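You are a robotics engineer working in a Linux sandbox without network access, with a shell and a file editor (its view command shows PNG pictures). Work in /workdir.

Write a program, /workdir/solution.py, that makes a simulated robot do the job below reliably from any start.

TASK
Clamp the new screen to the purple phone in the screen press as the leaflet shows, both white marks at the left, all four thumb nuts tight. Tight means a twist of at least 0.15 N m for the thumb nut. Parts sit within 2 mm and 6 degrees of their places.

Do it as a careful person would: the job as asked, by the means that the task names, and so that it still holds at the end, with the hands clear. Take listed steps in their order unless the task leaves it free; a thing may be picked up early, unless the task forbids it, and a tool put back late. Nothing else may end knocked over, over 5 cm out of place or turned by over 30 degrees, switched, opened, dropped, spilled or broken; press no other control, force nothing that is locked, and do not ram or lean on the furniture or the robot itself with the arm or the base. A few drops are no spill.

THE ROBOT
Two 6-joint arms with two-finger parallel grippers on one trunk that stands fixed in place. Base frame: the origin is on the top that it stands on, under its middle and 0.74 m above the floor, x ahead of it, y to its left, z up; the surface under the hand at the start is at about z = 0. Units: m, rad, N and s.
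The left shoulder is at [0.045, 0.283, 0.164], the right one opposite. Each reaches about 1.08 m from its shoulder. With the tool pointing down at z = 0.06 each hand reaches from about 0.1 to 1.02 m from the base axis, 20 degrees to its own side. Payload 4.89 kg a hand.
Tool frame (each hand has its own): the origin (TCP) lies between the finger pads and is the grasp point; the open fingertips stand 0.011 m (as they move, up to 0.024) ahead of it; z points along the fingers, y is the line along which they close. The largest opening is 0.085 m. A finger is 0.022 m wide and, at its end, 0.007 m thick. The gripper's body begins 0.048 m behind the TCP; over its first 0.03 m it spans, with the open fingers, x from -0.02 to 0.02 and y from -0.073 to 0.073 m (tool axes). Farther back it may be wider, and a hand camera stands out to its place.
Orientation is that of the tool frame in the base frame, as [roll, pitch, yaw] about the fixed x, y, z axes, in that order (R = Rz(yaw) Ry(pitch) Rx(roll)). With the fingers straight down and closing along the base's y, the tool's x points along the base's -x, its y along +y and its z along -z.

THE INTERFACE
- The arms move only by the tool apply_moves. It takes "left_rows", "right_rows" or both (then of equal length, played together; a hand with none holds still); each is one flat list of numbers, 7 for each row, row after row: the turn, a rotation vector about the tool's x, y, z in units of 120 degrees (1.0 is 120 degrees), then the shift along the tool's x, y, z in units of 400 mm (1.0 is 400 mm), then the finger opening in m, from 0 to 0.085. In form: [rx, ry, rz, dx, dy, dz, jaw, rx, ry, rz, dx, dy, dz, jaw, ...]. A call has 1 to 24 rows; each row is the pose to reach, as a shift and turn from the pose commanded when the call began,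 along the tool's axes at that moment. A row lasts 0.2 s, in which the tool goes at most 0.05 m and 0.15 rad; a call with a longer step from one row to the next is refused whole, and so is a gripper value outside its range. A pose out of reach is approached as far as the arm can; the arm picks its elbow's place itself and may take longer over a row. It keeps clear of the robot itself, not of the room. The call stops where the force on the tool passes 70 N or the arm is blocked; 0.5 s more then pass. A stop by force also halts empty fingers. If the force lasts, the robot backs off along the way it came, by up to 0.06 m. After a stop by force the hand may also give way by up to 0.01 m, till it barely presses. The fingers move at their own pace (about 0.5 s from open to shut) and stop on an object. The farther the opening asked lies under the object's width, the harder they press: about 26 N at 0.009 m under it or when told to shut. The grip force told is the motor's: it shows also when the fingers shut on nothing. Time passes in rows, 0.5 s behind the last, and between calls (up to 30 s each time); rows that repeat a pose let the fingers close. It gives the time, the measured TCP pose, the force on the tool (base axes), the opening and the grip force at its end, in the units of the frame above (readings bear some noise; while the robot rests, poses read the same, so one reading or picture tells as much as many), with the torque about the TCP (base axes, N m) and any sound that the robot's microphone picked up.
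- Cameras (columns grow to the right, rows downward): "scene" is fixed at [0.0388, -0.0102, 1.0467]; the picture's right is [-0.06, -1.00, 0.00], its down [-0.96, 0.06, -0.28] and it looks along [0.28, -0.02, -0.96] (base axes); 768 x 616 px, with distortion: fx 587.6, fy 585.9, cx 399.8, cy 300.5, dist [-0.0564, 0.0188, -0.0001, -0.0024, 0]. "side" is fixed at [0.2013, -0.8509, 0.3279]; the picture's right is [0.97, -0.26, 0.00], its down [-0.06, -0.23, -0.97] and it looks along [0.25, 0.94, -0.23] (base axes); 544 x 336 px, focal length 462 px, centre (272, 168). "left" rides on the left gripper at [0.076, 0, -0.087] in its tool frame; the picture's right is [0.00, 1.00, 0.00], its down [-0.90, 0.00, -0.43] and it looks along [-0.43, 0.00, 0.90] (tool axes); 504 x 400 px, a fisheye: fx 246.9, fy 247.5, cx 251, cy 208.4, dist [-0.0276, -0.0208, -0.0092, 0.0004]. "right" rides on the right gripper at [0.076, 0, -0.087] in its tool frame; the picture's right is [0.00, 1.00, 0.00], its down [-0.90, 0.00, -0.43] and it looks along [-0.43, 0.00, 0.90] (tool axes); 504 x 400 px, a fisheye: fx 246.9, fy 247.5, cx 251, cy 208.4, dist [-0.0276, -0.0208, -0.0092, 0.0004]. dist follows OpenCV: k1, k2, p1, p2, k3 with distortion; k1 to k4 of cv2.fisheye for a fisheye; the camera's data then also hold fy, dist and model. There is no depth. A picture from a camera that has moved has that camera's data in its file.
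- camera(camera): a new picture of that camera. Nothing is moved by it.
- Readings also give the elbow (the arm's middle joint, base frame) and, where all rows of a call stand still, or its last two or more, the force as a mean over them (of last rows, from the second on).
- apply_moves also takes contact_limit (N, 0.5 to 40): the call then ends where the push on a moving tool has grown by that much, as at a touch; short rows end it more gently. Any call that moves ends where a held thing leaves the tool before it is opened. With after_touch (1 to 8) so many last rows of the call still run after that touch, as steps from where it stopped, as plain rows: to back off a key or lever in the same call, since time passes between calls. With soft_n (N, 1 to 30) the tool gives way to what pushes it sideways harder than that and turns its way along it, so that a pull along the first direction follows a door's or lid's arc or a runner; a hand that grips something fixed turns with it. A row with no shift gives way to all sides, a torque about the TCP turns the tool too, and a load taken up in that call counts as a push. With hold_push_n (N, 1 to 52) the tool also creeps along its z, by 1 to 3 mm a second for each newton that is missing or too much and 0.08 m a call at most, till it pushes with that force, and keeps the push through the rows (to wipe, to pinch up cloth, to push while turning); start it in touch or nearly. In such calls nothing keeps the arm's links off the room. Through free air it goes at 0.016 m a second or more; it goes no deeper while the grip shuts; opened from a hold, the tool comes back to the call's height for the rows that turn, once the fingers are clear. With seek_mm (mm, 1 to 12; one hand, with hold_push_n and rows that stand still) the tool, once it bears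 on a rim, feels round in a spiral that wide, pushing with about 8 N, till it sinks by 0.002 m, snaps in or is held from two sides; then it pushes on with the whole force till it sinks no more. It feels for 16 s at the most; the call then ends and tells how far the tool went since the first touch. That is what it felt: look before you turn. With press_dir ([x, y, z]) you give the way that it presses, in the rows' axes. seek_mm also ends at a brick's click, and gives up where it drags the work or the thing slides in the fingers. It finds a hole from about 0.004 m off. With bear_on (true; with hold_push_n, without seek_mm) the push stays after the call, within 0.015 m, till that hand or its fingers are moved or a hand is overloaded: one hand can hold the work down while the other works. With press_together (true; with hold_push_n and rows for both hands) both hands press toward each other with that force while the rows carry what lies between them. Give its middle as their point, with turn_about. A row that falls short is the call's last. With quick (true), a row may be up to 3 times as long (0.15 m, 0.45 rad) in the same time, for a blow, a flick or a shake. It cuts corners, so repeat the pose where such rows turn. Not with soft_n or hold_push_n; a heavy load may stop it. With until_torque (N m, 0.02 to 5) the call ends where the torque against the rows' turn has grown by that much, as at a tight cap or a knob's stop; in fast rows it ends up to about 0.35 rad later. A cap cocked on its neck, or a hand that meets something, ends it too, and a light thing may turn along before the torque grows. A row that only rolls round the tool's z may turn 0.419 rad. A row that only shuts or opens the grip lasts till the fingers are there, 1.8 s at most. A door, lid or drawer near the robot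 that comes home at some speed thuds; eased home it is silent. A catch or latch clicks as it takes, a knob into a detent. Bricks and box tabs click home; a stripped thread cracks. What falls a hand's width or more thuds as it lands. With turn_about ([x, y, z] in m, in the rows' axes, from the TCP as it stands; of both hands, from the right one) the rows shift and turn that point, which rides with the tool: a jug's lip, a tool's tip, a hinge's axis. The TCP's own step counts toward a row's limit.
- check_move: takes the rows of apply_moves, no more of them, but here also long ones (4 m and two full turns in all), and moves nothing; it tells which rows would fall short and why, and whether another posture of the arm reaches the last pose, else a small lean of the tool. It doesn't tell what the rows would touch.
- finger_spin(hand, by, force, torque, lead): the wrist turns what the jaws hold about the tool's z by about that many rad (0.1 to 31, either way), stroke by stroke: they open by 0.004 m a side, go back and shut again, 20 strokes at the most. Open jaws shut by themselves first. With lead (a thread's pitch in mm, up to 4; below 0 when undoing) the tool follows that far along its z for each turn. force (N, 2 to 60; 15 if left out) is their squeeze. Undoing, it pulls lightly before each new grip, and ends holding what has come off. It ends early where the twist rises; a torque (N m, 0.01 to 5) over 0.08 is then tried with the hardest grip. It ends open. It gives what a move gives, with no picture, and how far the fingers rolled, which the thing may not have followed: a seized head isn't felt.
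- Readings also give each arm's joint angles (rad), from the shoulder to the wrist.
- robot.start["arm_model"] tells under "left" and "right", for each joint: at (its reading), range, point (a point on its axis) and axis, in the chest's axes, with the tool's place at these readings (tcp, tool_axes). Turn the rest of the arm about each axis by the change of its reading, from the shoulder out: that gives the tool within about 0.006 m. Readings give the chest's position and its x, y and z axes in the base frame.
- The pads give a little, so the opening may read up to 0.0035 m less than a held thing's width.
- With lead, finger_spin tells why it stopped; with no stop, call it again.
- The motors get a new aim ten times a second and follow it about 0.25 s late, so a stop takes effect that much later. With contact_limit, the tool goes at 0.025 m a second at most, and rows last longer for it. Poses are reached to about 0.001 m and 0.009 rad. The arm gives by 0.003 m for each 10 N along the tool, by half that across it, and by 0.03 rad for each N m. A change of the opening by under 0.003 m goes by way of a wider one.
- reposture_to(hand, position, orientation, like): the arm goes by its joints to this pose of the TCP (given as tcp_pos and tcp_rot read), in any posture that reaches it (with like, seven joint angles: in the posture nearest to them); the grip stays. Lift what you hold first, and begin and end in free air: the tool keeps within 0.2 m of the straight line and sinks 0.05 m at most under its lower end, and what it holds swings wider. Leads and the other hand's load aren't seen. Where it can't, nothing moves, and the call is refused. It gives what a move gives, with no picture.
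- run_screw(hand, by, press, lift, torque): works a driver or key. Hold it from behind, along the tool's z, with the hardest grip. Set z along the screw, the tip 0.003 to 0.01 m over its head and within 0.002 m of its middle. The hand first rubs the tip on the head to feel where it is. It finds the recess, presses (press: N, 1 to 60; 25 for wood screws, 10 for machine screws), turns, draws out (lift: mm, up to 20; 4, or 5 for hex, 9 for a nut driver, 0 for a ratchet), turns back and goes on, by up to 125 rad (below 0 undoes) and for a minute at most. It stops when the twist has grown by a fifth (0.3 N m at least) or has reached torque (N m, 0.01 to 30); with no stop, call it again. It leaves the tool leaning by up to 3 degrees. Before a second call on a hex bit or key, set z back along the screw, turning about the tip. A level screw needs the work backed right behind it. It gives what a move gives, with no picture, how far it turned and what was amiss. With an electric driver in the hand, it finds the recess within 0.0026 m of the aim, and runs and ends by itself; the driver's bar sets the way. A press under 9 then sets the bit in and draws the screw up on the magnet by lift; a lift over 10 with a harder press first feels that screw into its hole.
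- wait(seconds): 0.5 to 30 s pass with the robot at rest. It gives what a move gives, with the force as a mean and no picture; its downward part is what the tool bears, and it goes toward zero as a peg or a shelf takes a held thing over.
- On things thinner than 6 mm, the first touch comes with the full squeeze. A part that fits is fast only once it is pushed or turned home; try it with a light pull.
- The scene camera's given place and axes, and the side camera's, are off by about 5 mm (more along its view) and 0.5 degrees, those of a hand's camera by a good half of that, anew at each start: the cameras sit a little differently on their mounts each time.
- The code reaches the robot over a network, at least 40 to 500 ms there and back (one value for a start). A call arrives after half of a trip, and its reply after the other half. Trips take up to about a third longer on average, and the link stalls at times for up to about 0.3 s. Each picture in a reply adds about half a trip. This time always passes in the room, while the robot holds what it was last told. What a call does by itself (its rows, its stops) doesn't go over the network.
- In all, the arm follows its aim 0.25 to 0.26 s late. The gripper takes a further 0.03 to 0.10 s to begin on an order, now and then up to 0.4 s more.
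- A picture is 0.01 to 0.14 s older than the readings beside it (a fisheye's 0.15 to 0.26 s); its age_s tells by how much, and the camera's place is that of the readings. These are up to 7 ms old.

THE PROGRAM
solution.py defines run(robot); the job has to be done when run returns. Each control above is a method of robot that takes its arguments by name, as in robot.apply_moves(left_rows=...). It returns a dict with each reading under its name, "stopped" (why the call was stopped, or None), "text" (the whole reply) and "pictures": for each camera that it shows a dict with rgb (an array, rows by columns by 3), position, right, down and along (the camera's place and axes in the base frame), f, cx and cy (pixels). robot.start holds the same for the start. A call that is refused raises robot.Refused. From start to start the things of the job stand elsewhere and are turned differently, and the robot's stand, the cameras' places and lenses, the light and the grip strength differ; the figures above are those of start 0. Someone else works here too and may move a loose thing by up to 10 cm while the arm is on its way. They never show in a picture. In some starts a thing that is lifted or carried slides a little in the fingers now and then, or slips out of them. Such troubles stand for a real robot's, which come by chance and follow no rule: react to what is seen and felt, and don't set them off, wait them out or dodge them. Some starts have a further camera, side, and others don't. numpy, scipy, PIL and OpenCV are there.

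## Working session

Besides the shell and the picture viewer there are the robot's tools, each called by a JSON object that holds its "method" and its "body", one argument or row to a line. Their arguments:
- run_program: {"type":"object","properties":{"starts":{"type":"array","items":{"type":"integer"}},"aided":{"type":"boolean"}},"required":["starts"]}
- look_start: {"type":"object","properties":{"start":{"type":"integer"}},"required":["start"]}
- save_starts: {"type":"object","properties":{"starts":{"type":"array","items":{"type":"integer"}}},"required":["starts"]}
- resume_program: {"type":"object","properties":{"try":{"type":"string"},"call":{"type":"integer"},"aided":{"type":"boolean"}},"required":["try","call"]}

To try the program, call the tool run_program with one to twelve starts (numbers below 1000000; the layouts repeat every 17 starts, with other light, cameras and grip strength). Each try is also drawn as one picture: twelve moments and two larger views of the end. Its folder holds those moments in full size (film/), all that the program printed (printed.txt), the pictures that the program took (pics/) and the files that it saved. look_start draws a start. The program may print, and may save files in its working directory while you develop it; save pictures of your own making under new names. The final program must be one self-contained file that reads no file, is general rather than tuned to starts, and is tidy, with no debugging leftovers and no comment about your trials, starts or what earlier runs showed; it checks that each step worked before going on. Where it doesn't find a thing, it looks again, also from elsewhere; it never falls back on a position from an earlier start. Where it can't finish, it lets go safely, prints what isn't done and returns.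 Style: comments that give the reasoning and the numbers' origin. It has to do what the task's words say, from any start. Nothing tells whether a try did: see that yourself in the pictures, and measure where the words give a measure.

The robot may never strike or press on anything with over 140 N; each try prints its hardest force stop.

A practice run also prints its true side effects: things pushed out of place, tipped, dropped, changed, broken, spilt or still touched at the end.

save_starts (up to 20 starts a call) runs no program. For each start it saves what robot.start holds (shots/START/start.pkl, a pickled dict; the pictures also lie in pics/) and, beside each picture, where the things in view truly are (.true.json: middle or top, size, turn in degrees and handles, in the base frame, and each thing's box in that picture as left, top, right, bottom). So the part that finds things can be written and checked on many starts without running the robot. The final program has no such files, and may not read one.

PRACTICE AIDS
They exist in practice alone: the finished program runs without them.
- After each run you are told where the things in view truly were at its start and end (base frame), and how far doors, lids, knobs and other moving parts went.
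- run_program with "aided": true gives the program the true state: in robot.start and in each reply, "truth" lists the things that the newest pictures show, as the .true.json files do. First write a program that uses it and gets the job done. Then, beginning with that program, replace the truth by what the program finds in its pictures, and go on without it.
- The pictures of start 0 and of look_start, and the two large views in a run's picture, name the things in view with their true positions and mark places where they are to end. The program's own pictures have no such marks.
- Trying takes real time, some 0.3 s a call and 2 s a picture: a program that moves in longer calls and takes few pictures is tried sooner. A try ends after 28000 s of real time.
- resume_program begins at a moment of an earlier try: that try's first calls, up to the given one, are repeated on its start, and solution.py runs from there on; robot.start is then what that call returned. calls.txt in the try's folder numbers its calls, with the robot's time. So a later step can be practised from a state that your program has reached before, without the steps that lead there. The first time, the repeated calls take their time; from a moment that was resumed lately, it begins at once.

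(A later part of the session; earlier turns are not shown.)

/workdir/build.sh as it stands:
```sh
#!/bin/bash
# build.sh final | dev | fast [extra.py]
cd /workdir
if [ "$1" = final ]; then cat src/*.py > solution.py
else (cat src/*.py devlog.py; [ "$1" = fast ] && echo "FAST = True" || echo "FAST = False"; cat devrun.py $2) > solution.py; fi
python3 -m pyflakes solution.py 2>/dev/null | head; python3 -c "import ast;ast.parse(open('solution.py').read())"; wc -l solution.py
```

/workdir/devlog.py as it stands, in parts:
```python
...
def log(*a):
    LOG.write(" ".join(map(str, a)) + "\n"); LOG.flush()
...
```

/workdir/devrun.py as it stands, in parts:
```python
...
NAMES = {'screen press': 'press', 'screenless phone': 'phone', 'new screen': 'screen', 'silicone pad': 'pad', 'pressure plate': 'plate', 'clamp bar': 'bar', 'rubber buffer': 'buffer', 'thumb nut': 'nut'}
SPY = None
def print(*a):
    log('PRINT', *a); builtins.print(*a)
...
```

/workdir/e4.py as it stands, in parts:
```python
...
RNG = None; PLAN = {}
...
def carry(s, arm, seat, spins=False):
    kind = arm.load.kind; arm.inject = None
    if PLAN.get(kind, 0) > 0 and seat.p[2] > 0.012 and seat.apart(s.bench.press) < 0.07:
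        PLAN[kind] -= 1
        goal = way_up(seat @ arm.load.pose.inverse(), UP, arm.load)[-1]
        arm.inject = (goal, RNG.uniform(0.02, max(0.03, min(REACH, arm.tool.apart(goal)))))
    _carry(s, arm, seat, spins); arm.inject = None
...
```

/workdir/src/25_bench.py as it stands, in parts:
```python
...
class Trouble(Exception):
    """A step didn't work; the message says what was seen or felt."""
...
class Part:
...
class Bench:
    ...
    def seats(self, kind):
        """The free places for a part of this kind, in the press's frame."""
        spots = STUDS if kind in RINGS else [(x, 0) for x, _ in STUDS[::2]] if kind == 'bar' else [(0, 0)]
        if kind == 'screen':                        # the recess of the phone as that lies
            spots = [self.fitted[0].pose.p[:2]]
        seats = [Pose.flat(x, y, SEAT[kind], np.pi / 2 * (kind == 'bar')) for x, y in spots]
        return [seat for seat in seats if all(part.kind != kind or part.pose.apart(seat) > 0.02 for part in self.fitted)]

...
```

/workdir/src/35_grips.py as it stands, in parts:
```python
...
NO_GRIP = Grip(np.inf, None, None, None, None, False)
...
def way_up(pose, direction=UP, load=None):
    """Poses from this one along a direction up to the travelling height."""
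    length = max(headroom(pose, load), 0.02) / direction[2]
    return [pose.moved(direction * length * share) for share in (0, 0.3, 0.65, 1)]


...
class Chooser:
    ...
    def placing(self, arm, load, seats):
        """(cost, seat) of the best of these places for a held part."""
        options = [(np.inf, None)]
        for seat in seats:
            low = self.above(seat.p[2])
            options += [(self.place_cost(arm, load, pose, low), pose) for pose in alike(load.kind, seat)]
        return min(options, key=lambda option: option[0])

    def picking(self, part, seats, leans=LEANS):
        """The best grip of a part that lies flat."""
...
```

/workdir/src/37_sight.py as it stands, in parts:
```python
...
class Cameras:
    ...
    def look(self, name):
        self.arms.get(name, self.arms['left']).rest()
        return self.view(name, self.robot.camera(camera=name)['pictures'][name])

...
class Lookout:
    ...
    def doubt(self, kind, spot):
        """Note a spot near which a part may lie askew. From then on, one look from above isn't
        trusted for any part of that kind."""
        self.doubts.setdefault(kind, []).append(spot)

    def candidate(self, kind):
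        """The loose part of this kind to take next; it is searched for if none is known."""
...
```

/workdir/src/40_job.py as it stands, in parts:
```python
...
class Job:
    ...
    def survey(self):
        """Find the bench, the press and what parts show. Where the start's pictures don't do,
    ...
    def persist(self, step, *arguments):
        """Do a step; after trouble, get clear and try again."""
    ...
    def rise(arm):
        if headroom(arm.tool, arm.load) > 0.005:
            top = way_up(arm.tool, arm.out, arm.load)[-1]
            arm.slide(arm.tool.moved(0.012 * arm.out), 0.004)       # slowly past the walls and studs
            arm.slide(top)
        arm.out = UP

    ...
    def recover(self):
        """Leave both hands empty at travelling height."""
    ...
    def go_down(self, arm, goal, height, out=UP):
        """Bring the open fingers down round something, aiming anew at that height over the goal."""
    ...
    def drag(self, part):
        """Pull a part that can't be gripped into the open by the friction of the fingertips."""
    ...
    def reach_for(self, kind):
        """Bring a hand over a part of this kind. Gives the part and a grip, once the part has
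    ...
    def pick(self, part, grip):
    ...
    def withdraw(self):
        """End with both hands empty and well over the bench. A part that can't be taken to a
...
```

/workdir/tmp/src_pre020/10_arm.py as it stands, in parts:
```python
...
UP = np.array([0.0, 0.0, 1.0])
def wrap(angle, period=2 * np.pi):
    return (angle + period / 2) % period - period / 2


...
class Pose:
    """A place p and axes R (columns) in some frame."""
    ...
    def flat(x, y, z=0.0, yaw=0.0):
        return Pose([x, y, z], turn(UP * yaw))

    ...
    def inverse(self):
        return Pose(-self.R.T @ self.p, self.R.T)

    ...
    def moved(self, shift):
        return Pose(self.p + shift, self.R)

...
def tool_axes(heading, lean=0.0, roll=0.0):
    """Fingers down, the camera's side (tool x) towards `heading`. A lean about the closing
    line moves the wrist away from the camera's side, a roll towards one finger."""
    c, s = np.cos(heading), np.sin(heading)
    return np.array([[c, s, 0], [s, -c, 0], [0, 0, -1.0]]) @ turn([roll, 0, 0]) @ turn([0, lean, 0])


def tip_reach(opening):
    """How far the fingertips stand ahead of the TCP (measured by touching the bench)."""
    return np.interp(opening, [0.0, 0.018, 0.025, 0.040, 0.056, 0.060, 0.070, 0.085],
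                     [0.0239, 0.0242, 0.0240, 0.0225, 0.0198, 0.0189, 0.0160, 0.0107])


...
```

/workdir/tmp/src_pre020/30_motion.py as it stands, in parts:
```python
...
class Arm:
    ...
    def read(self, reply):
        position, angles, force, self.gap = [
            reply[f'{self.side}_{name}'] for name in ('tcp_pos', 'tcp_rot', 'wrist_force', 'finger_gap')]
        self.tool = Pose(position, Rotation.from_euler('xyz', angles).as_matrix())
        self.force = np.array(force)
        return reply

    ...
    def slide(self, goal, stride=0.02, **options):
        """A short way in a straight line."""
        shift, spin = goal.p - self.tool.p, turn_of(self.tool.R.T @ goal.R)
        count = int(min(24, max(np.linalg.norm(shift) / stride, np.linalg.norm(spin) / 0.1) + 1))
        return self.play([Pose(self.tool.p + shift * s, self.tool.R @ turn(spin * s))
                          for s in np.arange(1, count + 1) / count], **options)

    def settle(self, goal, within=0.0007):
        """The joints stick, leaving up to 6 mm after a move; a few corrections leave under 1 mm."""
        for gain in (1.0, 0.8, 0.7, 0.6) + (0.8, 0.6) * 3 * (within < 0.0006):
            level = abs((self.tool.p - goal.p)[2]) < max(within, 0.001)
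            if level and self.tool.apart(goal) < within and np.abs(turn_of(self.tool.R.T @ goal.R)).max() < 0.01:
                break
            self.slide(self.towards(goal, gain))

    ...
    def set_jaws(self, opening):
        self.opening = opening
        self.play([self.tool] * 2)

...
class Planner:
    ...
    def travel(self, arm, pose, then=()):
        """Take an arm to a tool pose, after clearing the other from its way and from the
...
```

```bash
cd /workdir && sed '/^_run0 = _run/,$d' e4.py > e6.py && cat >> e6.py <<'E'
def true_screen(job, arm):
    job.cameras.look(arm.side); t = [t for t in SPY.truth if NAMES.get(t['name']) == 'screen'][0]
    return Pose.flat(*t['centre'][:2], 0.003 * (t['centre'][2] > 0.0025), np.radians(t['yaw'])), t
def close_rows(arm, openings):
    rows = [v for o in openings for v in (0, 0, 0, 0, 0, 0, o)]; arm.opening = openings[-1]
    return arm.read(arm.robot.apply_moves(**{arm.side + '_rows': [float(v) for v in rows]}))
VARIANTS = {'A': (-0.001, 0.070, [0.053] * 2), 'B': (-0.001, 0.070, [0.049] * 2), 'C': (0.0003, 0.070, [0.053] * 2),
            'D': (None, 0.062, [0.053] * 2), 'E': (-0.0005, 0.070, [0.066, 0.062, 0.058, 0.054, 0.054, 0.050, 0.046, 0.046]), 'F': (-0.0025, 0.070, [0.053] * 2)}
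def trial(job, arm, name, keep):
    tip, opening, order = VARIANTS[name]
    pose, t = true_screen(job, arm)
    if t['tilt'] > 3: raise Trouble('not flat')
    h = min((0, np.pi), key=lambda h: abs(wrap(pose.yaw + h - arm.tool.yaw)))
    goal = pose @ Pose([0, 0, (tip or 0) + tip_reach(0.056)], tool_axes(h))
    arm.opening = opening; arm.slide(goal.moved(0.03 * UP))
    if tip is None:
        arm.slide(goal.moved(0.006 * UP), 0.005); arm.settle(goal.moved(0.006 * UP)); arm.slide(goal.moved(-0.004 * UP), 0.001, contact_limit=2)
    else: job.go_down(arm, goal, 0.006)
    z0 = arm.tool.p[2] - pose.p[2]; r = close_rows(arm, order); ff = arm.side + '_finger_force'
    out = f'TRIAL {name} ground {pose.p[2]} z0 {z0 * 1000:.1f} z1 {(arm.tool.p[2] - pose.p[2]) * 1000:.1f} Fz {arm.force[2]} gap {arm.gap} {r[ff]}'
    low = arm.tool; arm.slide(arm.tool.moved(0.012 * UP), 0.004); r = arm.robot.last; out += f' | up gap {arm.gap} {r[ff]}'
    r = close_rows(arm, [0.0] * 2); out += f' | shut {arm.gap} {r[ff]}'; ok = arm.gap > 0.05
    if ok:
        arm.slide(arm.tool.moved(0.03 * UP)); _, t = true_screen(job, arm); out += f" | over tips {(t['centre'][2] - 0.001 - arm.tool.p[2] + tip_reach(0.056)) * 1000:.1f} tilt {t['tilt']}"
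    log(out, 'OK' if ok else 'FAIL')
    if ok and keep:
        arm.load = Part('screen', arm.tool.inverse() @ Pose.flat(*t['centre'][:2], t['centre'][2] - 0.001, np.radians(t['yaw']))); job.bench.loose = [p for p in job.bench.loose if p.kind != 'screen']; job.rise(arm); return True
    if ok: arm.slide(low.moved(0.0025 * UP), 0.004)
    arm.set_jaws(0.075); arm.slide(arm.tool.moved(0.07 * UP)); return False
def _run(robot):
    global RNG
    seed = int(abs(robot.start['left_tcp_pos'][0]) * 1e4 + abs(robot.start['right_tcp_pos'][1]) * 1e4); RNG = np.random.default_rng(seed + 1)
    job = Job(robot); job.survey()
    for arm in job.arms: job.persist(job.lookout.calibrate, arm)
    job.persist(job.fit, 'phone')
    part, grip = job.reach_for('screen'); job.pick(part, grip); arm = grip.arm
    for n in range(3):
        try:
            if arm.load:
                PLAN['screen'] = 1; goal = job.chooser.placing(arm, arm.load, job.seats('screen'))[1] or job.seats('screen')[0]
                try: job.carry(arm, goal)
                except Trouble: pass
            job.recover()
            for _ in range(4):
                part = job.lookout.candidate('screen')
                if not part.askew and part.pose.p[2] < 0.005 and job.chooser.picking(part, job.seats('screen'), [0.0]) is not NO_GRIP: break
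                job.drag(part)
            grip = job.chooser.picking(part, job.seats('screen'), [0.0])
            if grip is NO_GRIP: log('NOGRIP'); job.lookout.doubt('screen', part.pose.p); continue
            arm = grip.arm; arm.opening = 0.07; way = way_up(part.pose @ grip.hold); job.planner.travel(arm, way[-1], way)
            for name in RNG.permutation(list(VARIANTS)): trial(job, arm, name, False)
            for name in 'ADE':
                if trial(job, arm, name, True): break
            else: job.lookout.doubt('screen', arm.tool.p)
        except (Trouble, robot.Refused) as t:
            print('Trouble:', t); job.lookout.doubt('screen', arm.tool.p)
    job.withdraw()
E
export OMP_NUM_THREADS=1; timeout 400 python3 tp.py 7 14 | cut -c1-330; timeout 100 python3 tp.py askew 3 | cut -c1-600; ./build.sh fast e6.py
```

```text
L7: 33 ph:l3.6/0.30> [0.49 0.72]t0.00 fall-0(0s) ph:l0.9 sc:l0.7 pa:l0.7 pl:l0.6 ba:l0.2 ba:r2.5 bu:l1.4 bu:l0.3 bu:l0.5 bu:l1.6/-0.55 nu:l0.1 nu:l0.3 nu:l0.3 nu:r1.4  | rows 409 15s
L14: 33 ph:l0.7 sc:l0.1 pa:r0.3 pl:r0.1 ba:r0.4 ba:r1.5/0.30 bu:l3.2> [0.41 0.05]t0.00 fall0(1s) bu:l0.0 bu:l2.7/-0.80 bu:l0.2 bu:l0.1 nu:l0.1 nu:l0.1 nu:l0.1 nu:r0.3  | rows 303 16s
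L3: 33 *ph:l5.9/-0.80@[-31.35  -0.    44.18](1s)> [0.19 0.05]t1.42 fall0(0s) ph:l0.2 *sc:l5.7/-0.80@[-26.35  -0.    45.08](1s)> [0.19 0.05]t1.42 fall0(0s) sc:l0.2 *pa:l0.1@[ 0.   -0.   12.13](2s)> [0.38 0.28]t0.00 fall12(0s) pa:l0.1 *pl:l0.1@[-0.   -0.   12.13](2s)> [0.38 0.28]t0.00 fall12(0s) pl:l0.1 *ba:l3.5/-0.35@[ 0.   -0.   20.07](1s)> [0.21 0.05]t0.82 fall-0(0s) ba:l0.2 ba:r0.6 *bu:l2.2/0.70@[-5.  -0.  17.2](2s)> [0.46 0.05]t0.07 fall10(2s) bu:l0.2 bu:l0.2 bu:l0.1 bu:l0.1 *nu:l5.8/-0.80@[ 9.  0. 17.](4s)> [0.27 0.05]t1.42 fall1(1s) *nu:l2.1@[ 0. -0. 17.](3s)> [0.27 0.07]t0.65 fall0(1s) n
2496 solution.py
```

{"method": "run_program", "body": {
  "starts": [2,11,12,15],
  "aided": true
}}

```text
start 2: the program crashed; ended at 187 s after 62 calls; force stops 0; side effects: none; picture: runs/022_start2/film.png
truly, at the start (base frame, m): screen press middle [0.366, -0.036, 0.032], turned -70.0 degrees; screenless phone middle [0.288, 0.185, 0.016], turned -90.0 degrees; new screen middle [0.382, 0.185, 0.013], turned -90.0 degrees; silicone pad middle [0.286, -0.283, 0.014], turned -90.0 degrees; pressure plate middle [0.379, -0.278, 0.016], turned -88.0 degrees; clamp bar middle [0.159, 0.016, 0.005], turned -84.0 degrees; clamp bar middle [0.06, -0.159, 0.005], turned -135.0 degrees; rubber buffer middle [0.217, 0.179, 0.005], turned -109.0 degrees; rubber buffer middle [0.516, 0.099, 0.005], turned -170.0 degrees; rubber buffer middle [0.494, 0.303, 0.005], turned -129.0 degrees; rubber buffer middle [0.496, -0.156, 0.005], turned 54.0 degrees; thumb nut middle [0.492, -0.084, 0.007], turned 54.0 degrees; thumb nut middle [0.505, -0.202, 0.007], turned -122.0 degrees; thumb nut middle [0.511, -0.265, 0.007], turned 16.0 degrees; thumb nut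 middle [0.529, -0.383, 0.007], turned 8.0 degrees; lid middle [0.671, -0.42, 0.116], turned -94.0 degrees
truly, at the end (base frame, m): screen press middle [0.361, -0.038, 0.032], turned -68.0 degrees; screenless phone middle [0.361, -0.037, 0.018], turned -68.0 degrees; new screen middle [0.395, 0.186, 0.013], turned -90.0 degrees; silicone pad middle [0.286, -0.283, 0.014], turned -90.0 degrees; pressure plate middle [0.379, -0.278, 0.016], turned -88.0 degrees; clamp bar middle [0.159, 0.016, 0.005], turned -84.0 degrees; clamp bar middle [0.06, -0.159, 0.005], turned -135.0 degrees; rubber buffer middle [0.217, 0.179, 0.005], turned -109.0 degrees; rubber buffer middle [0.516, 0.099, 0.005], turned -170.0 degrees; rubber buffer middle [0.496, -0.156, 0.005], turned 54.0 degrees; thumb nut middle [0.492, -0.084, 0.007], turned 54.0 degrees; thumb nut middle [0.505, -0.202, 0.007], turned -122.0 degrees; thumb nut middle [0.511, -0.265, 0.007], turned 16.0 degrees; thumb nut middle [0.529, -0.383, 0.007], turned 8.0 degrees; wash bottle middle [0.65, 0.449, 0.105], turned -120.0 degrees; leaflet middle [0.652, -0.091, 0.133], turned -90.0 degrees
Traceback (most recent call last):
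  File "solution.py", line 2408, in run
    _run(SPY)
    ~~~~^^^^^
  File "solution.py", line 2475, in _run
    part, grip = job.reach_for('screen'); job.pick(part, grip); arm = grip.arm
                                          ~~~~~~~~^^^^^^^^^^^^
  File "solution.py", line 2079, in pick
    raise Trouble(f'the fingers shut to {gap:.4f} m, which is not the width of the {kind}')
<run_path>.Trouble: the fingers shut to 0.0284 m, which is not the width of the screen

start 11: the program ran to its end; ended at 1582 s after 638 calls; force stops 1, the hardest at 70 N; side effects: none; picture: runs/022_start11/film.png
truly, at the start (base frame, m): screen press middle [0.36, -0.05, 0.032], turned -90.0 degrees; screenless phone middle [0.288, 0.185, 0.016], turned -90.0 degrees; new screen middle [0.382, 0.185, 0.013], turned -90.0 degrees; silicone pad middle [0.284, -0.28, 0.014], turned -93.0 degrees; pressure plate middle [0.382, -0.285, 0.016], turned -90.0 degrees; clamp bar middle [0.137, 0.148, 0.005], turned -19.0 degrees; clamp bar middle [0.357, -0.177, 0.005], turned 88.0 degrees; rubber buffer middle [0.519, 0.315, 0.005], turned -80.0 degrees; rubber buffer middle [0.464, 0.139, 0.005], turned 161.0 degrees; rubber buffer middle [0.239, 0.302, 0.005], turned 20.0 degrees; rubber buffer middle [0.233, 0.041, 0.005], turned 176.0 degrees; thumb nut middle [0.469, -0.051, 0.007], turned 75.0 degrees; thumb nut middle [0.481, -0.104, 0.007], turned -76.0 degrees; thumb nut middle [0.458, -0.231, 0.007], turned -52.0 degrees; thumb nut middle [0.465, -0.309, 0.007], turned 57.0 degrees; lid middle [0.672, -0.42, 0.116], turned -94.0 degrees
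truly, at the end (base frame, m): screen press middle [0.36, -0.05, 0.032], turned -90.0 degrees; screenless phone middle [0.359, -0.05, 0.018], turned -90.0 degrees; new screen middle [0.357, -0.034, 0.028], turned -88.0 degrees; silicone pad middle [0.284, -0.28, 0.014], turned -93.0 degrees; pressure plate middle [0.382, -0.285, 0.016], turned -90.0 degrees; clamp bar middle [0.137, 0.148, 0.005], turned -19.0 degrees; clamp bar middle [0.357, -0.177, 0.005], turned 88.0 degrees; rubber buffer middle [0.519, 0.315, 0.005], turned -80.0 degrees; rubber buffer middle [0.464, 0.139, 0.005], turned 161.0 degrees; rubber buffer middle [0.239, 0.302, 0.005], turned 20.0 degrees; rubber buffer middle [0.233, 0.041, 0.005], turned 176.0 degrees; thumb nut middle [0.469, -0.051, 0.007], turned 75.0 degrees; thumb nut middle [0.481, -0.104, 0.007], turned -76.0 degrees; thumb nut middle [0.458, -0.231, 0.007], turned -52.0 degrees; thumb nut middle [0.465, -0.309, 0.007], turned 57.0 degrees; wash bottle middle [0.649, 0.449, 0.105], turned -120.0 degrees
Trouble: not flat
Trouble: a screen can't be found

start 12: the program ran to its end; ended at 874 s after 453 calls; force stops 0; side effects: none; picture: runs/022_start12/film.png
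truly, at the start (base frame, m): screen press middle [0.286, 0.135, 0.032], turned -92.0 degrees; screenless phone middle [0.236, 0.332, 0.016], turned -91.0 degrees; new screen middle [0.332, 0.335, 0.013], turned -90.0 degrees; silicone pad middle [0.238, -0.135, 0.014], turned -90.0 degrees; pressure plate middle [0.332, -0.135, 0.016], turned -90.0 degrees; clamp bar middle [0.26, 0.463, 0.005], turned -43.0 degrees; clamp bar middle [0.124, 0.171, 0.005], turned 60.0 degrees; rubber buffer middle [0.406, 0.232, 0.005], turned 170.0 degrees; rubber buffer middle [0.39, 0.033, 0.005], turned -93.0 degrees; rubber buffer middle [0.464, 0.1, 0.005], turned -154.0 degrees; rubber buffer middle [0.393, 0.298, 0.005], turned 119.0 degrees; thumb nut middle [0.451, 0.139, 0.007], turned 89.0 degrees; thumb nut middle [0.445, 0.049, 0.007], turned -8.0 degrees; thumb nut middle [0.434, -0.053, 0.007], turned -75.0 degrees; thumb nut middle [0.419, -0.215, 0.007], turned 123.0 degrees; leaflet middle [0.591, 0.1, 0.133], turned -90.0 degrees
truly, at the end (base frame, m): screen press middle [0.286, 0.135, 0.032], turned -92.0 degrees; screenless phone middle [0.286, 0.135, 0.018], turned -92.0 degrees; new screen middle [0.327, 0.336, 0.013], turned 90.0 degrees; silicone pad middle [0.238, -0.135, 0.014], turned -90.0 degrees; pressure plate middle [0.332, -0.135, 0.016], turned -90.0 degrees; clamp bar middle [0.26, 0.463, 0.005], turned -43.0 degrees; clamp bar middle [0.124, 0.171, 0.005], turned 60.0 degrees; rubber buffer middle [0.406, 0.232, 0.005], turned 170.0 degrees; rubber buffer middle [0.39, 0.033, 0.005], turned -93.0 degrees; rubber buffer middle [0.464, 0.1, 0.005], turned -154.0 degrees; rubber buffer middle [0.393, 0.309, 0.008], turned -180.0 degrees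; thumb nut middle [0.451, 0.139, 0.007], turned 89.0 degrees; thumb nut middle [0.445, 0.049, 0.007], turned -8.0 degrees; thumb nut middle [0.434, -0.053, 0.007], turned -75.0 degrees; thumb nut middle [0.419, -0.215, 0.007], turned 123.0 degrees; lid middle [0.621, -0.27, 0.116], turned -94.0 degrees

start 15: the program ran to its end; ended at 792 s after 441 calls; force stops 0; side effects: none; picture: runs/022_start15/film.png
truly, at the start (base frame, m): screen press middle [0.367, 0.033, 0.032], turned -92.0 degrees; screenless phone middle [0.289, 0.283, 0.016], turned -85.0 degrees; new screen middle [0.382, 0.285, 0.013], turned -90.0 degrees; silicone pad middle [0.288, -0.178, 0.014], turned -83.0 degrees; pressure plate middle [0.382, -0.192, 0.016], turned -93.0 degrees; clamp bar middle [0.187, -0.01, 0.005], turned -144.0 degrees; clamp bar middle [0.12, 0.172, 0.005], turned -33.0 degrees; rubber buffer middle [0.261, 0.166, 0.005], turned 20.0 degrees; rubber buffer middle [0.462, 0.091, 0.005], turned -97.0 degrees; rubber buffer middle [0.505, 0.089, 0.005], turned 166.0 degrees; rubber buffer middle [0.323, 0.408, 0.005], turned -140.0 degrees; thumb nut middle [0.505, -0.06, 0.007], turned 94.0 degrees; thumb nut middle [0.467, -0.136, 0.007], turned 136.0 degrees; thumb nut middle [0.517, -0.227, 0.007], turned -170.0 degrees; thumb nut middle [0.471, -0.196, 0.007], turned 6.0 degrees; lid middle [0.671, -0.32, 0.116], turned -94.0 degrees
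truly, at the end (base frame, m): screen press middle [0.367, 0.033, 0.032], turned -92.0 degrees; screenless phone middle [0.367, 0.033, 0.018], turned -92.0 degrees; new screen middle [0.479, 0.201, 0.001], turned -81.0 degrees; silicone pad middle [0.288, -0.178, 0.014], turned -83.0 degrees; pressure plate middle [0.382, -0.192, 0.016], turned -93.0 degrees; clamp bar middle [0.187, -0.01, 0.005], turned -144.0 degrees; clamp bar middle [0.12, 0.172, 0.005], turned -33.0 degrees; rubber buffer middle [0.261, 0.166, 0.005], turned 20.0 degrees; rubber buffer middle [0.462, 0.091, 0.005], turned -97.0 degrees; rubber buffer middle [0.505, 0.089, 0.005], turned 166.0 degrees; rubber buffer middle [0.323, 0.408, 0.005], turned -140.0 degrees; thumb nut middle [0.505, -0.06, 0.007], turned 94.0 degrees; thumb nut middle [0.467, -0.136, 0.007], turned 136.0 degrees; thumb nut middle [0.517, -0.227, 0.007], turned -170.0 degrees; thumb nut middle [0.471, -0.196, 0.007], turned 6.0 degrees; lid middle [0.671, -0.32, 0.116], turned -94.0 degrees
```

```bash
cd /workdir && ls && wc -l src/*.py && ls runs | tail -30 && cat build.sh
```

```text
build.sh
cl.sh
dev.py
devlog.py
devrun.py
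drops.py
e1.py
e2.py
e3.py
e4.py
e5.py
e6.py
exp1.py
exp2.py
exp_base.py
fit0.py
mont.py
nuts.py
orc.py
pics
pm.py
pm2.py
rp.py
runs
shots
slides.py
sm.sh
solution.py
src
start0
stats.py
t1.py
t10.py
t2.py
t3.py
t4.py
t5.py
t6.py
t7.py
t8.py
t9.py
tmp
tp.py
ts.py
tsv.py
tv.py
    10 src/00_head.py
    40 src/05_parts.py
   202 src/10_arm.py
   465 src/20_vision.py
   134 src/22_fallen.py
   133 src/25_bench.py
   275 src/30_motion.py
   272 src/35_grips.py
   316 src/37_sight.py
   435 src/40_job.py
    10 src/50_run.py
  2292 total
013_start0
014_start0
015_start0
015_start6
016_start0
017_start0
018_start1
018_start14
018_start2
018_start3
018_start4
018_start7
019_start10
019_start11
019_start12
019_start13
019_start5
019_start9
020_start5
020_start9
021_start10
021_start11
021_start12
021_start13
021_start14
021_start15
022_start11
022_start12
022_start15
022_start2
#!/bin/bash
# build.sh final | dev | fast [extra.py]
cd /workdir
if [ "$1" = final ]; then cat src/*.py > solution.py
else (cat src/*.py devlog.py; [ "$1" = fast ] && echo "FAST = True" || echo "FAST = False"; cat devrun.py $2) > solution.py; fi
python3 -m pyflakes solution.py 2>/dev/null | head; python3 -c "import ast;ast.parse(open('solution.py').read())"; wc -l solution.py
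```

```bash
cd /workdir && cat e6.py && for s in 11 12 15 2; do echo == $s; grep -h "TRIAL" runs/022_start$s/log.txt; done
```

```text
# injected drops within the real flow
RNG = None; PLAN = {}
_carry, _play, _setdown = Job.carry, Arm.play, Job.set_down
def carry(s, arm, seat, spins=False):
    kind = arm.load.kind; arm.inject = None
    if PLAN.get(kind, 0) > 0 and seat.p[2] > 0.012 and seat.apart(s.bench.press) < 0.07:
        PLAN[kind] -= 1
        goal = way_up(seat @ arm.load.pose.inverse(), UP, arm.load)[-1]
        arm.inject = (goal, RNG.uniform(0.02, max(0.03, min(REACH, arm.tool.apart(goal)))))
    _carry(s, arm, seat, spins); arm.inject = None
def play(arm, poses, **o):
    inj = getattr(arm, 'inject', None)
    j = next((i for i, p in enumerate(poses) if p.apart(inj[0]) <= inj[1]), None) if inj and arm.load else None
    if j is None: return _play(arm, poses, **o)
    arm.inject = None; poses = (list(poses) + list(poses[-1:]) * 2)[:j + 3]; rows = []
    for i, p in enumerate(poses):
        step = arm.tool.inverse() @ p
        rows += [*turn_of(step.R) / np.radians(120), *step.p / 0.4, min(OPEN, opening_for(arm.load.kind) + 0.01) if i >= j else 0.0]
    arm.read(arm.robot.apply_moves(**{arm.side + '_rows': [float(v) for v in rows]}))
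    log('INJECT', arm.load.kind, f'{inj[1]:.3f}'); return _play(arm, [arm.tool] * 3)
Job.carry, Arm.play = carry, play
REACH = 0.2
def true_screen(job, arm):
    job.cameras.look(arm.side); t = [t for t in SPY.truth if NAMES.get(t['name']) == 'screen'][0]
    return Pose.flat(*t['centre'][:2], 0.003 * (t['centre'][2] > 0.0025), np.radians(t['yaw'])), t
def close_rows(arm, openings):
    rows = [v for o in openings for v in (0, 0, 0, 0, 0, 0, o)]; arm.opening = openings[-1]
    return arm.read(arm.robot.apply_moves(**{arm.side + '_rows': [float(v) for v in rows]}))
VARIANTS = {'A': (-0.001, 0.070, [0.053] * 2), 'B': (-0.001, 0.070, [0.049] * 2), 'C': (0.0003, 0.070, [0.053] * 2),
            'D': (None, 0.062, [0.053] * 2), 'E': (-0.0005, 0.070, [0.066, 0.062, 0.058, 0.054, 0.054, 0.050, 0.046, 0.046]), 'F': (-0.0025, 0.070, [0.053] * 2)}
def trial(job, arm, name, keep):
    tip, opening, order = VARIANTS[name]
    pose, t = true_screen(job, arm)
    if t['tilt'] > 3: raise Trouble('not flat')
    h = min((0, np.pi), key=lambda h: abs(wrap(pose.yaw + h - arm.tool.yaw)))
    goal = pose @ Pose([0, 0, (tip or 0) + tip_reach(0.056)], tool_axes(h))
    arm.opening = opening; arm.slide(goal.moved(0.03 * UP))
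    if tip is None:
        arm.slide(goal.moved(0.006 * UP), 0.005); arm.settle(goal.moved(0.006 * UP)); arm.slide(goal.moved(-0.004 * UP), 0.001, contact_limit=2)
    else: job.go_down(arm, goal, 0.006)
    z0 = arm.tool.p[2] - pose.p[2]; r = close_rows(arm, order); ff = arm.side + '_finger_force'
    out = f'TRIAL {name} ground {pose.p[2]} z0 {z0 * 1000:.1f} z1 {(arm.tool.p[2] - pose.p[2]) * 1000:.1f} Fz {arm.force[2]} gap {arm.gap} {r[ff]}'
    low = arm.tool; arm.slide(arm.tool.moved(0.012 * UP), 0.004); r = arm.robot.last; out += f' | up gap {arm.gap} {r[ff]}'
    r = close_rows(arm, [0.0] * 2); out += f' | shut {arm.gap} {r[ff]}'; ok = arm.gap > 0.05
    if ok:
        arm.slide(arm.tool.moved(0.03 * UP)); _, t = true_screen(job, arm); out += f" | over tips {(t['centre'][2] - 0.001 - arm.tool.p[2] + tip_reach(0.056)) * 1000:.1f} tilt {t['tilt']}"
    log(out, 'OK' if ok else 'FAIL')
    if ok and keep:
        arm.load = Part('screen', arm.tool.inverse() @ Pose.flat(*t['centre'][:2], t['centre'][2] - 0.001, np.radians(t['yaw']))); job.bench.loose = [p for p in job.bench.loose if p.kind != 'screen']; job.rise(arm); return True
    if ok: arm.slide(low.moved(0.0025 * UP), 0.004)
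    arm.set_jaws(0.075); arm.slide(arm.tool.moved(0.07 * UP)); return False
def _run(robot):
    global RNG
    seed = int(abs(robot.start['left_tcp_pos'][0]) * 1e4 + abs(robot.start['right_tcp_pos'][1]) * 1e4); RNG = np.random.default_rng(seed + 1)
    job = Job(robot); job.survey()
    for arm in job.arms: job.persist(job.lookout.calibrate, arm)
    job.persist(job.fit, 'phone')
    part, grip = job.reach_for('screen'); job.pick(part, grip); arm = grip.arm
    for n in range(3):
        try:
            if arm.load:
                PLAN['screen'] = 1; goal = job.chooser.placing(arm, arm.load, job.seats('screen'))[1] or job.seats('screen')[0]
                try: job.carry(arm, goal)
                except Trouble: pass
            job.recover()
            for _ in range(4):
                part = job.lookout.candidate('screen')
                if not part.askew and part.pose.p[2] < 0.005 and job.chooser.picking(part, job.seats('screen'), [0.0]) is not NO_GRIP: break
                job.drag(part)
            grip = job.chooser.picking(part, job.seats('screen'), [0.0])
            if grip is NO_GRIP: log('NOGRIP'); job.lookout.doubt('screen', part.pose.p); continue
            arm = grip.arm; arm.opening = 0.07; way = way_up(part.pose @ grip.hold); job.planner.travel(arm, way[-1], way)
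            for name in RNG.permutation(list(VARIANTS)): trial(job, arm, name, False)
            for name in 'ADE':
                if trial(job, arm, name, True): break
            else: job.lookout.doubt('screen', arm.tool.p)
        except (Trouble, robot.Refused) as t:
            print('Trouble:', t); job.lookout.doubt('screen', arm.tool.p)
    job.withdraw()
== 11
== 12
TRIAL D ground 0.003 z0 17.4 z1 17.9 Fz 1.6 gap 0.0557 6.1 | up gap 0.0533 0.0 | shut 0.0002 25.3 FAIL
TRIAL E ground 0.0 z0 19.1 z1 21.5 Fz 6.7 gap 0.0548 31.5 | up gap 0.0464 0.0 | shut 0.0 25.0 FAIL
TRIAL F ground 0.0 z0 17.3 z1 20.5 Fz 6.9 gap 0.0554 6.5 | up gap 0.0528 0.0 | shut 0.0 25.0 FAIL
TRIAL C ground 0.0 z0 19.6 z1 20.8 Fz 2.5 gap 0.0552 8.9 | up gap 0.0528 0.1 | shut 0.0 25.8 FAIL
TRIAL B ground 0.0 z0 19.2 z1 20.9 Fz 6.2 gap 0.0552 20.9 | up gap 0.0493 0.1 | shut 0.0001 25.0 FAIL
TRIAL A ground 0.0 z0 18.6 z1 20.2 Fz 5.7 gap 0.0558 7.5 | up gap 0.0526 0.2 | shut 0.0001 25.1 FAIL
TRIAL A ground 0.0 z0 19.2 z1 20.8 Fz 4.9 gap 0.0553 6.6 | up gap 0.0528 0.1 | shut 0.0 25.3 FAIL
TRIAL D ground 0.0 z0 19.0 z1 20.1 Fz 3.9 gap 0.0563 7.8 | up gap 0.0563 7.5 | shut 0.0 28.4 FAIL
TRIAL E ground 0.0 z0 19.6 z1 23.1 Fz 10.3 gap 0.0459 8.0 | up gap 0.0465 0.0 | shut 0.0001 25.2 FAIL
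TRIAL D ground 0.0 z0 18.5 z1 20.0 Fz 6.5 gap 0.0558 10.6 | up gap 0.0558 9.9 | shut 0.0 26.0 FAIL
TRIAL C ground 0.0 z0 19.5 z1 20.0 Fz 0.4 gap 0.0561 9.6 | up gap 0.0561 9.9 | shut 0.0561 30.9 | over tips -0.6 tilt 0 OK
TRIAL A ground 0.0 z0 18.2 z1 20.6 Fz 5.3 gap 0.0556 6.1 | up gap 0.0532 0.0 | shut 0.0 24.8 FAIL
TRIAL F ground 0.0 z0 16.6 z1 20.3 Fz 9.6 gap 0.0554 6.8 | up gap 0.0527 0.0 | shut 0.0 25.1 FAIL
TRIAL B ground 0.0 z0 19.2 z1 23.7 Fz -0.4 gap 0.0486 0.1 | up gap 0.0486 0.1 | shut 0.0 28.4 FAIL
TRIAL E ground 0.0 z0 20.1 z1 23.7 Fz 10.6 gap 0.0432 3.2 | up gap 0.046 0.1 | shut 0.0 27.0 FAIL
TRIAL A ground 0.0 z0 18.5 z1 20.8 Fz 6.5 gap 0.0552 5.1 | up gap 0.0532 0.2 | shut 0.0001 24.6 FAIL
TRIAL D ground 0.0 z0 18.4 z1 20.0 Fz 6.6 gap 0.0562 10.0 | up gap 0.0525 0.1 | shut 0.0001 25.1 FAIL
TRIAL E ground 0.0 z0 19.2 z1 23.3 Fz 10.3 gap 0.0451 2.6 | up gap 0.0466 0.1 | shut 0.0 25.4 FAIL
TRIAL F ground 0.0 z0 16.4 z1 20.2 Fz 9.0 gap 0.0556 6.4 | up gap 0.053 0.1 | shut 0.0 24.4 FAIL
TRIAL B ground 0.0 z0 18.3 z1 21.3 Fz 7.8 gap 0.0549 19.9 | up gap 0.052 0.2 | shut 0.0 25.3 FAIL
TRIAL A ground 0.0 z0 18.3 z1 20.8 Fz 7.3 gap 0.055 6.9 | up gap 0.0527 0.1 | shut 0.0002 28.1 FAIL
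TRIAL C ground 0.0 z0 20.5 z1 21.0 Fz 1.5 gap 0.0552 5.4 | up gap 0.0532 0.0 | shut 0.0001 24.8 FAIL
TRIAL D ground 0.0 z0 18.5 z1 20.0 Fz 4.5 gap 0.0559 8.8 | up gap 0.0529 0.0 | shut 0.0 27.9 FAIL
TRIAL E ground 0.0 z0 19.9 z1 23.0 Fz 8.0 gap 0.047 5.3 | up gap 0.0452 0.0 | shut 0.0002 24.5 FAIL
TRIAL A ground 0.0 z0 18.2 z1 19.9 Fz 4.1 gap 0.0559 9.4 | up gap 0.0559 9.3 | shut 0.0 26.8 FAIL
TRIAL D ground 0.0 z0 18.5 z1 19.8 Fz 2.4 gap 0.0561 9.7 | up gap 0.0561 9.4 | shut 0.0 27.6 FAIL
TRIAL E ground 0.0 z0 19.7 z1 20.3 Fz 3.3 gap 0.0556 33.9 | up gap 0.0556 33.4 | shut 0.0556 33.5 | over tips -0.3 tilt 0 OK
== 15
TRIAL B ground 0.003 z0 18.2 z1 18.4 Fz 0.3 gap 0.0559 24.6 | up gap 0.0559 24.4 | shut 0.0559 24.2 | over tips 1.0 tilt 2 OK
TRIAL D ground 0.003 z0 15.4 z1 16.8 Fz 3.6 gap 0.0559 7.3 | up gap 0.0559 7.1 | shut 0.0559 23.9 | over tips 2.1 tilt 2 OK
TRIAL E ground 0.003 z0 20.2 z1 22.8 Fz -0.4 gap 0.0459 0.1 | up gap 0.0459 0.0 | shut 0.0 19.1 FAIL
TRIAL C ground 0.003 z0 19.9 z1 19.8 Fz 1.2 gap 0.0526 0.5 | up gap 0.0526 0.0 | shut 0.0001 20.4 FAIL
TRIAL F ground 0.003 z0 17.8 z1 17.9 Fz 3.4 gap 0.0559 7.3 | up gap 0.0559 7.2 | shut 0.0559 24.3 | over tips 1.2 tilt 2 OK
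TRIAL A ground 0.003 z0 18.9 z1 19.6 Fz 1.8 gap 0.0549 3.3 | up gap 0.0527 0.0 | shut 0.0001 14.9 FAIL
TRIAL A ground 0.0 z0 19.1 z1 20.7 Fz 4.8 gap 0.0557 4.2 | up gap 0.0531 0.2 | shut 0.0 15.2 FAIL
TRIAL D ground 0.0 z0 18.5 z1 20.3 Fz 5.1 gap 0.0559 6.9 | up gap 0.0523 0.0 | shut 0.0 15.1 FAIL
TRIAL E ground 0.0 z0 18.8 z1 21.4 Fz 5.2 gap 0.055 22.8 | up gap 0.0481 0.2 | shut 0.0002 14.9 FAIL
TRIAL E ground 0.0 z0 19.9 z1 20.4 Fz 3.6 gap 0.0559 24.7 | up gap 0.0559 23.7 | shut 0.0559 24.0 | over tips -0.2 tilt 0 OK
TRIAL C ground 0.0 z0 20.4 z1 21.2 Fz 4.1 gap 0.0552 3.6 | up gap 0.0531 0.2 | shut 0.0001 14.7 FAIL
TRIAL F ground 0.0 z0 17.0 z1 20.1 Fz 7.2 gap 0.0557 6.2 | up gap 0.0529 0.1 | shut 0.0 15.0 FAIL
TRIAL A ground 0.0 z0 18.5 z1 21.0 Fz 4.9 gap 0.0553 3.4 | up gap 0.0532 0.1 | shut 0.0001 15.0 FAIL
TRIAL B ground 0.0 z0 18.1 z1 20.8 Fz 3.8 gap 0.055 19.6 | up gap 0.0495 0.1 | shut 0.0 15.2 FAIL
TRIAL D ground 0.0 z0 18.5 z1 20.3 Fz 4.9 gap 0.0558 7.8 | up gap 0.0524 0.0 | shut 0.0 15.2 FAIL
TRIAL A ground 0.0 z0 18.8 z1 20.9 Fz 4.5 gap 0.0556 4.7 | up gap 0.0526 0.0 | shut 0.0 14.8 FAIL
TRIAL D ground 0.0 z0 18.6 z1 20.4 Fz 4.8 gap 0.0557 5.1 | up gap 0.053 0.1 | shut 0.0 15.0 FAIL
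TRIAL E ground 0.0 z0 19.5 z1 21.3 Fz 5.1 gap 0.0548 23.2 | up gap 0.0444 0.1 | shut 0.0001 14.6 FAIL
TRIAL B ground 0.0 z0 19.3 z1 22.5 Fz 6.5 gap 0.05 4.2 | up gap 0.0486 0.0 | shut 0.0001 19.8 FAIL
TRIAL A ground 0.0 z0 18.6 z1 20.8 Fz 5.0 gap 0.0552 4.5 | up gap 0.0529 0.0 | shut 0.0001 15.4 FAIL
TRIAL E ground 0.0 z0 19.1 z1 21.0 Fz 4.4 gap 0.0557 22.4 | up gap 0.0453 0.0 | shut 0.0 15.4 FAIL
TRIAL C ground 0.0 z0 20.0 z1 20.9 Fz 3.3 gap 0.0556 5.1 | up gap 0.0528 0.2 | shut 0.0 15.3 FAIL
TRIAL D ground 0.0 z0 18.4 z1 20.2 Fz 6.0 gap 0.0557 4.9 | up gap 0.0529 0.0 | shut 0.0001 15.3 FAIL
TRIAL F ground 0.0 z0 17.6 z1 20.1 Fz 7.6 gap 0.0558 5.6 | up gap 0.0528 0.0 | shut 0.0 15.0 FAIL
TRIAL A ground 0.0 z0 19.0 z1 20.7 Fz 5.0 gap 0.0551 6.6 | up gap 0.056 0.2 | shut 0.0 14.6 FAIL
TRIAL D ground 0.0 z0 18.4 z1 19.9 Fz 5.5 gap 0.0558 7.5 | up gap 0.0523 0.0 | shut 0.0 15.3 FAIL
TRIAL E ground 0.0 z0 19.2 z1 20.9 Fz 4.6 gap 0.0551 21.1 | up gap 0.0452 0.1 | shut 0.0003 19.3 FAIL
== 2
```

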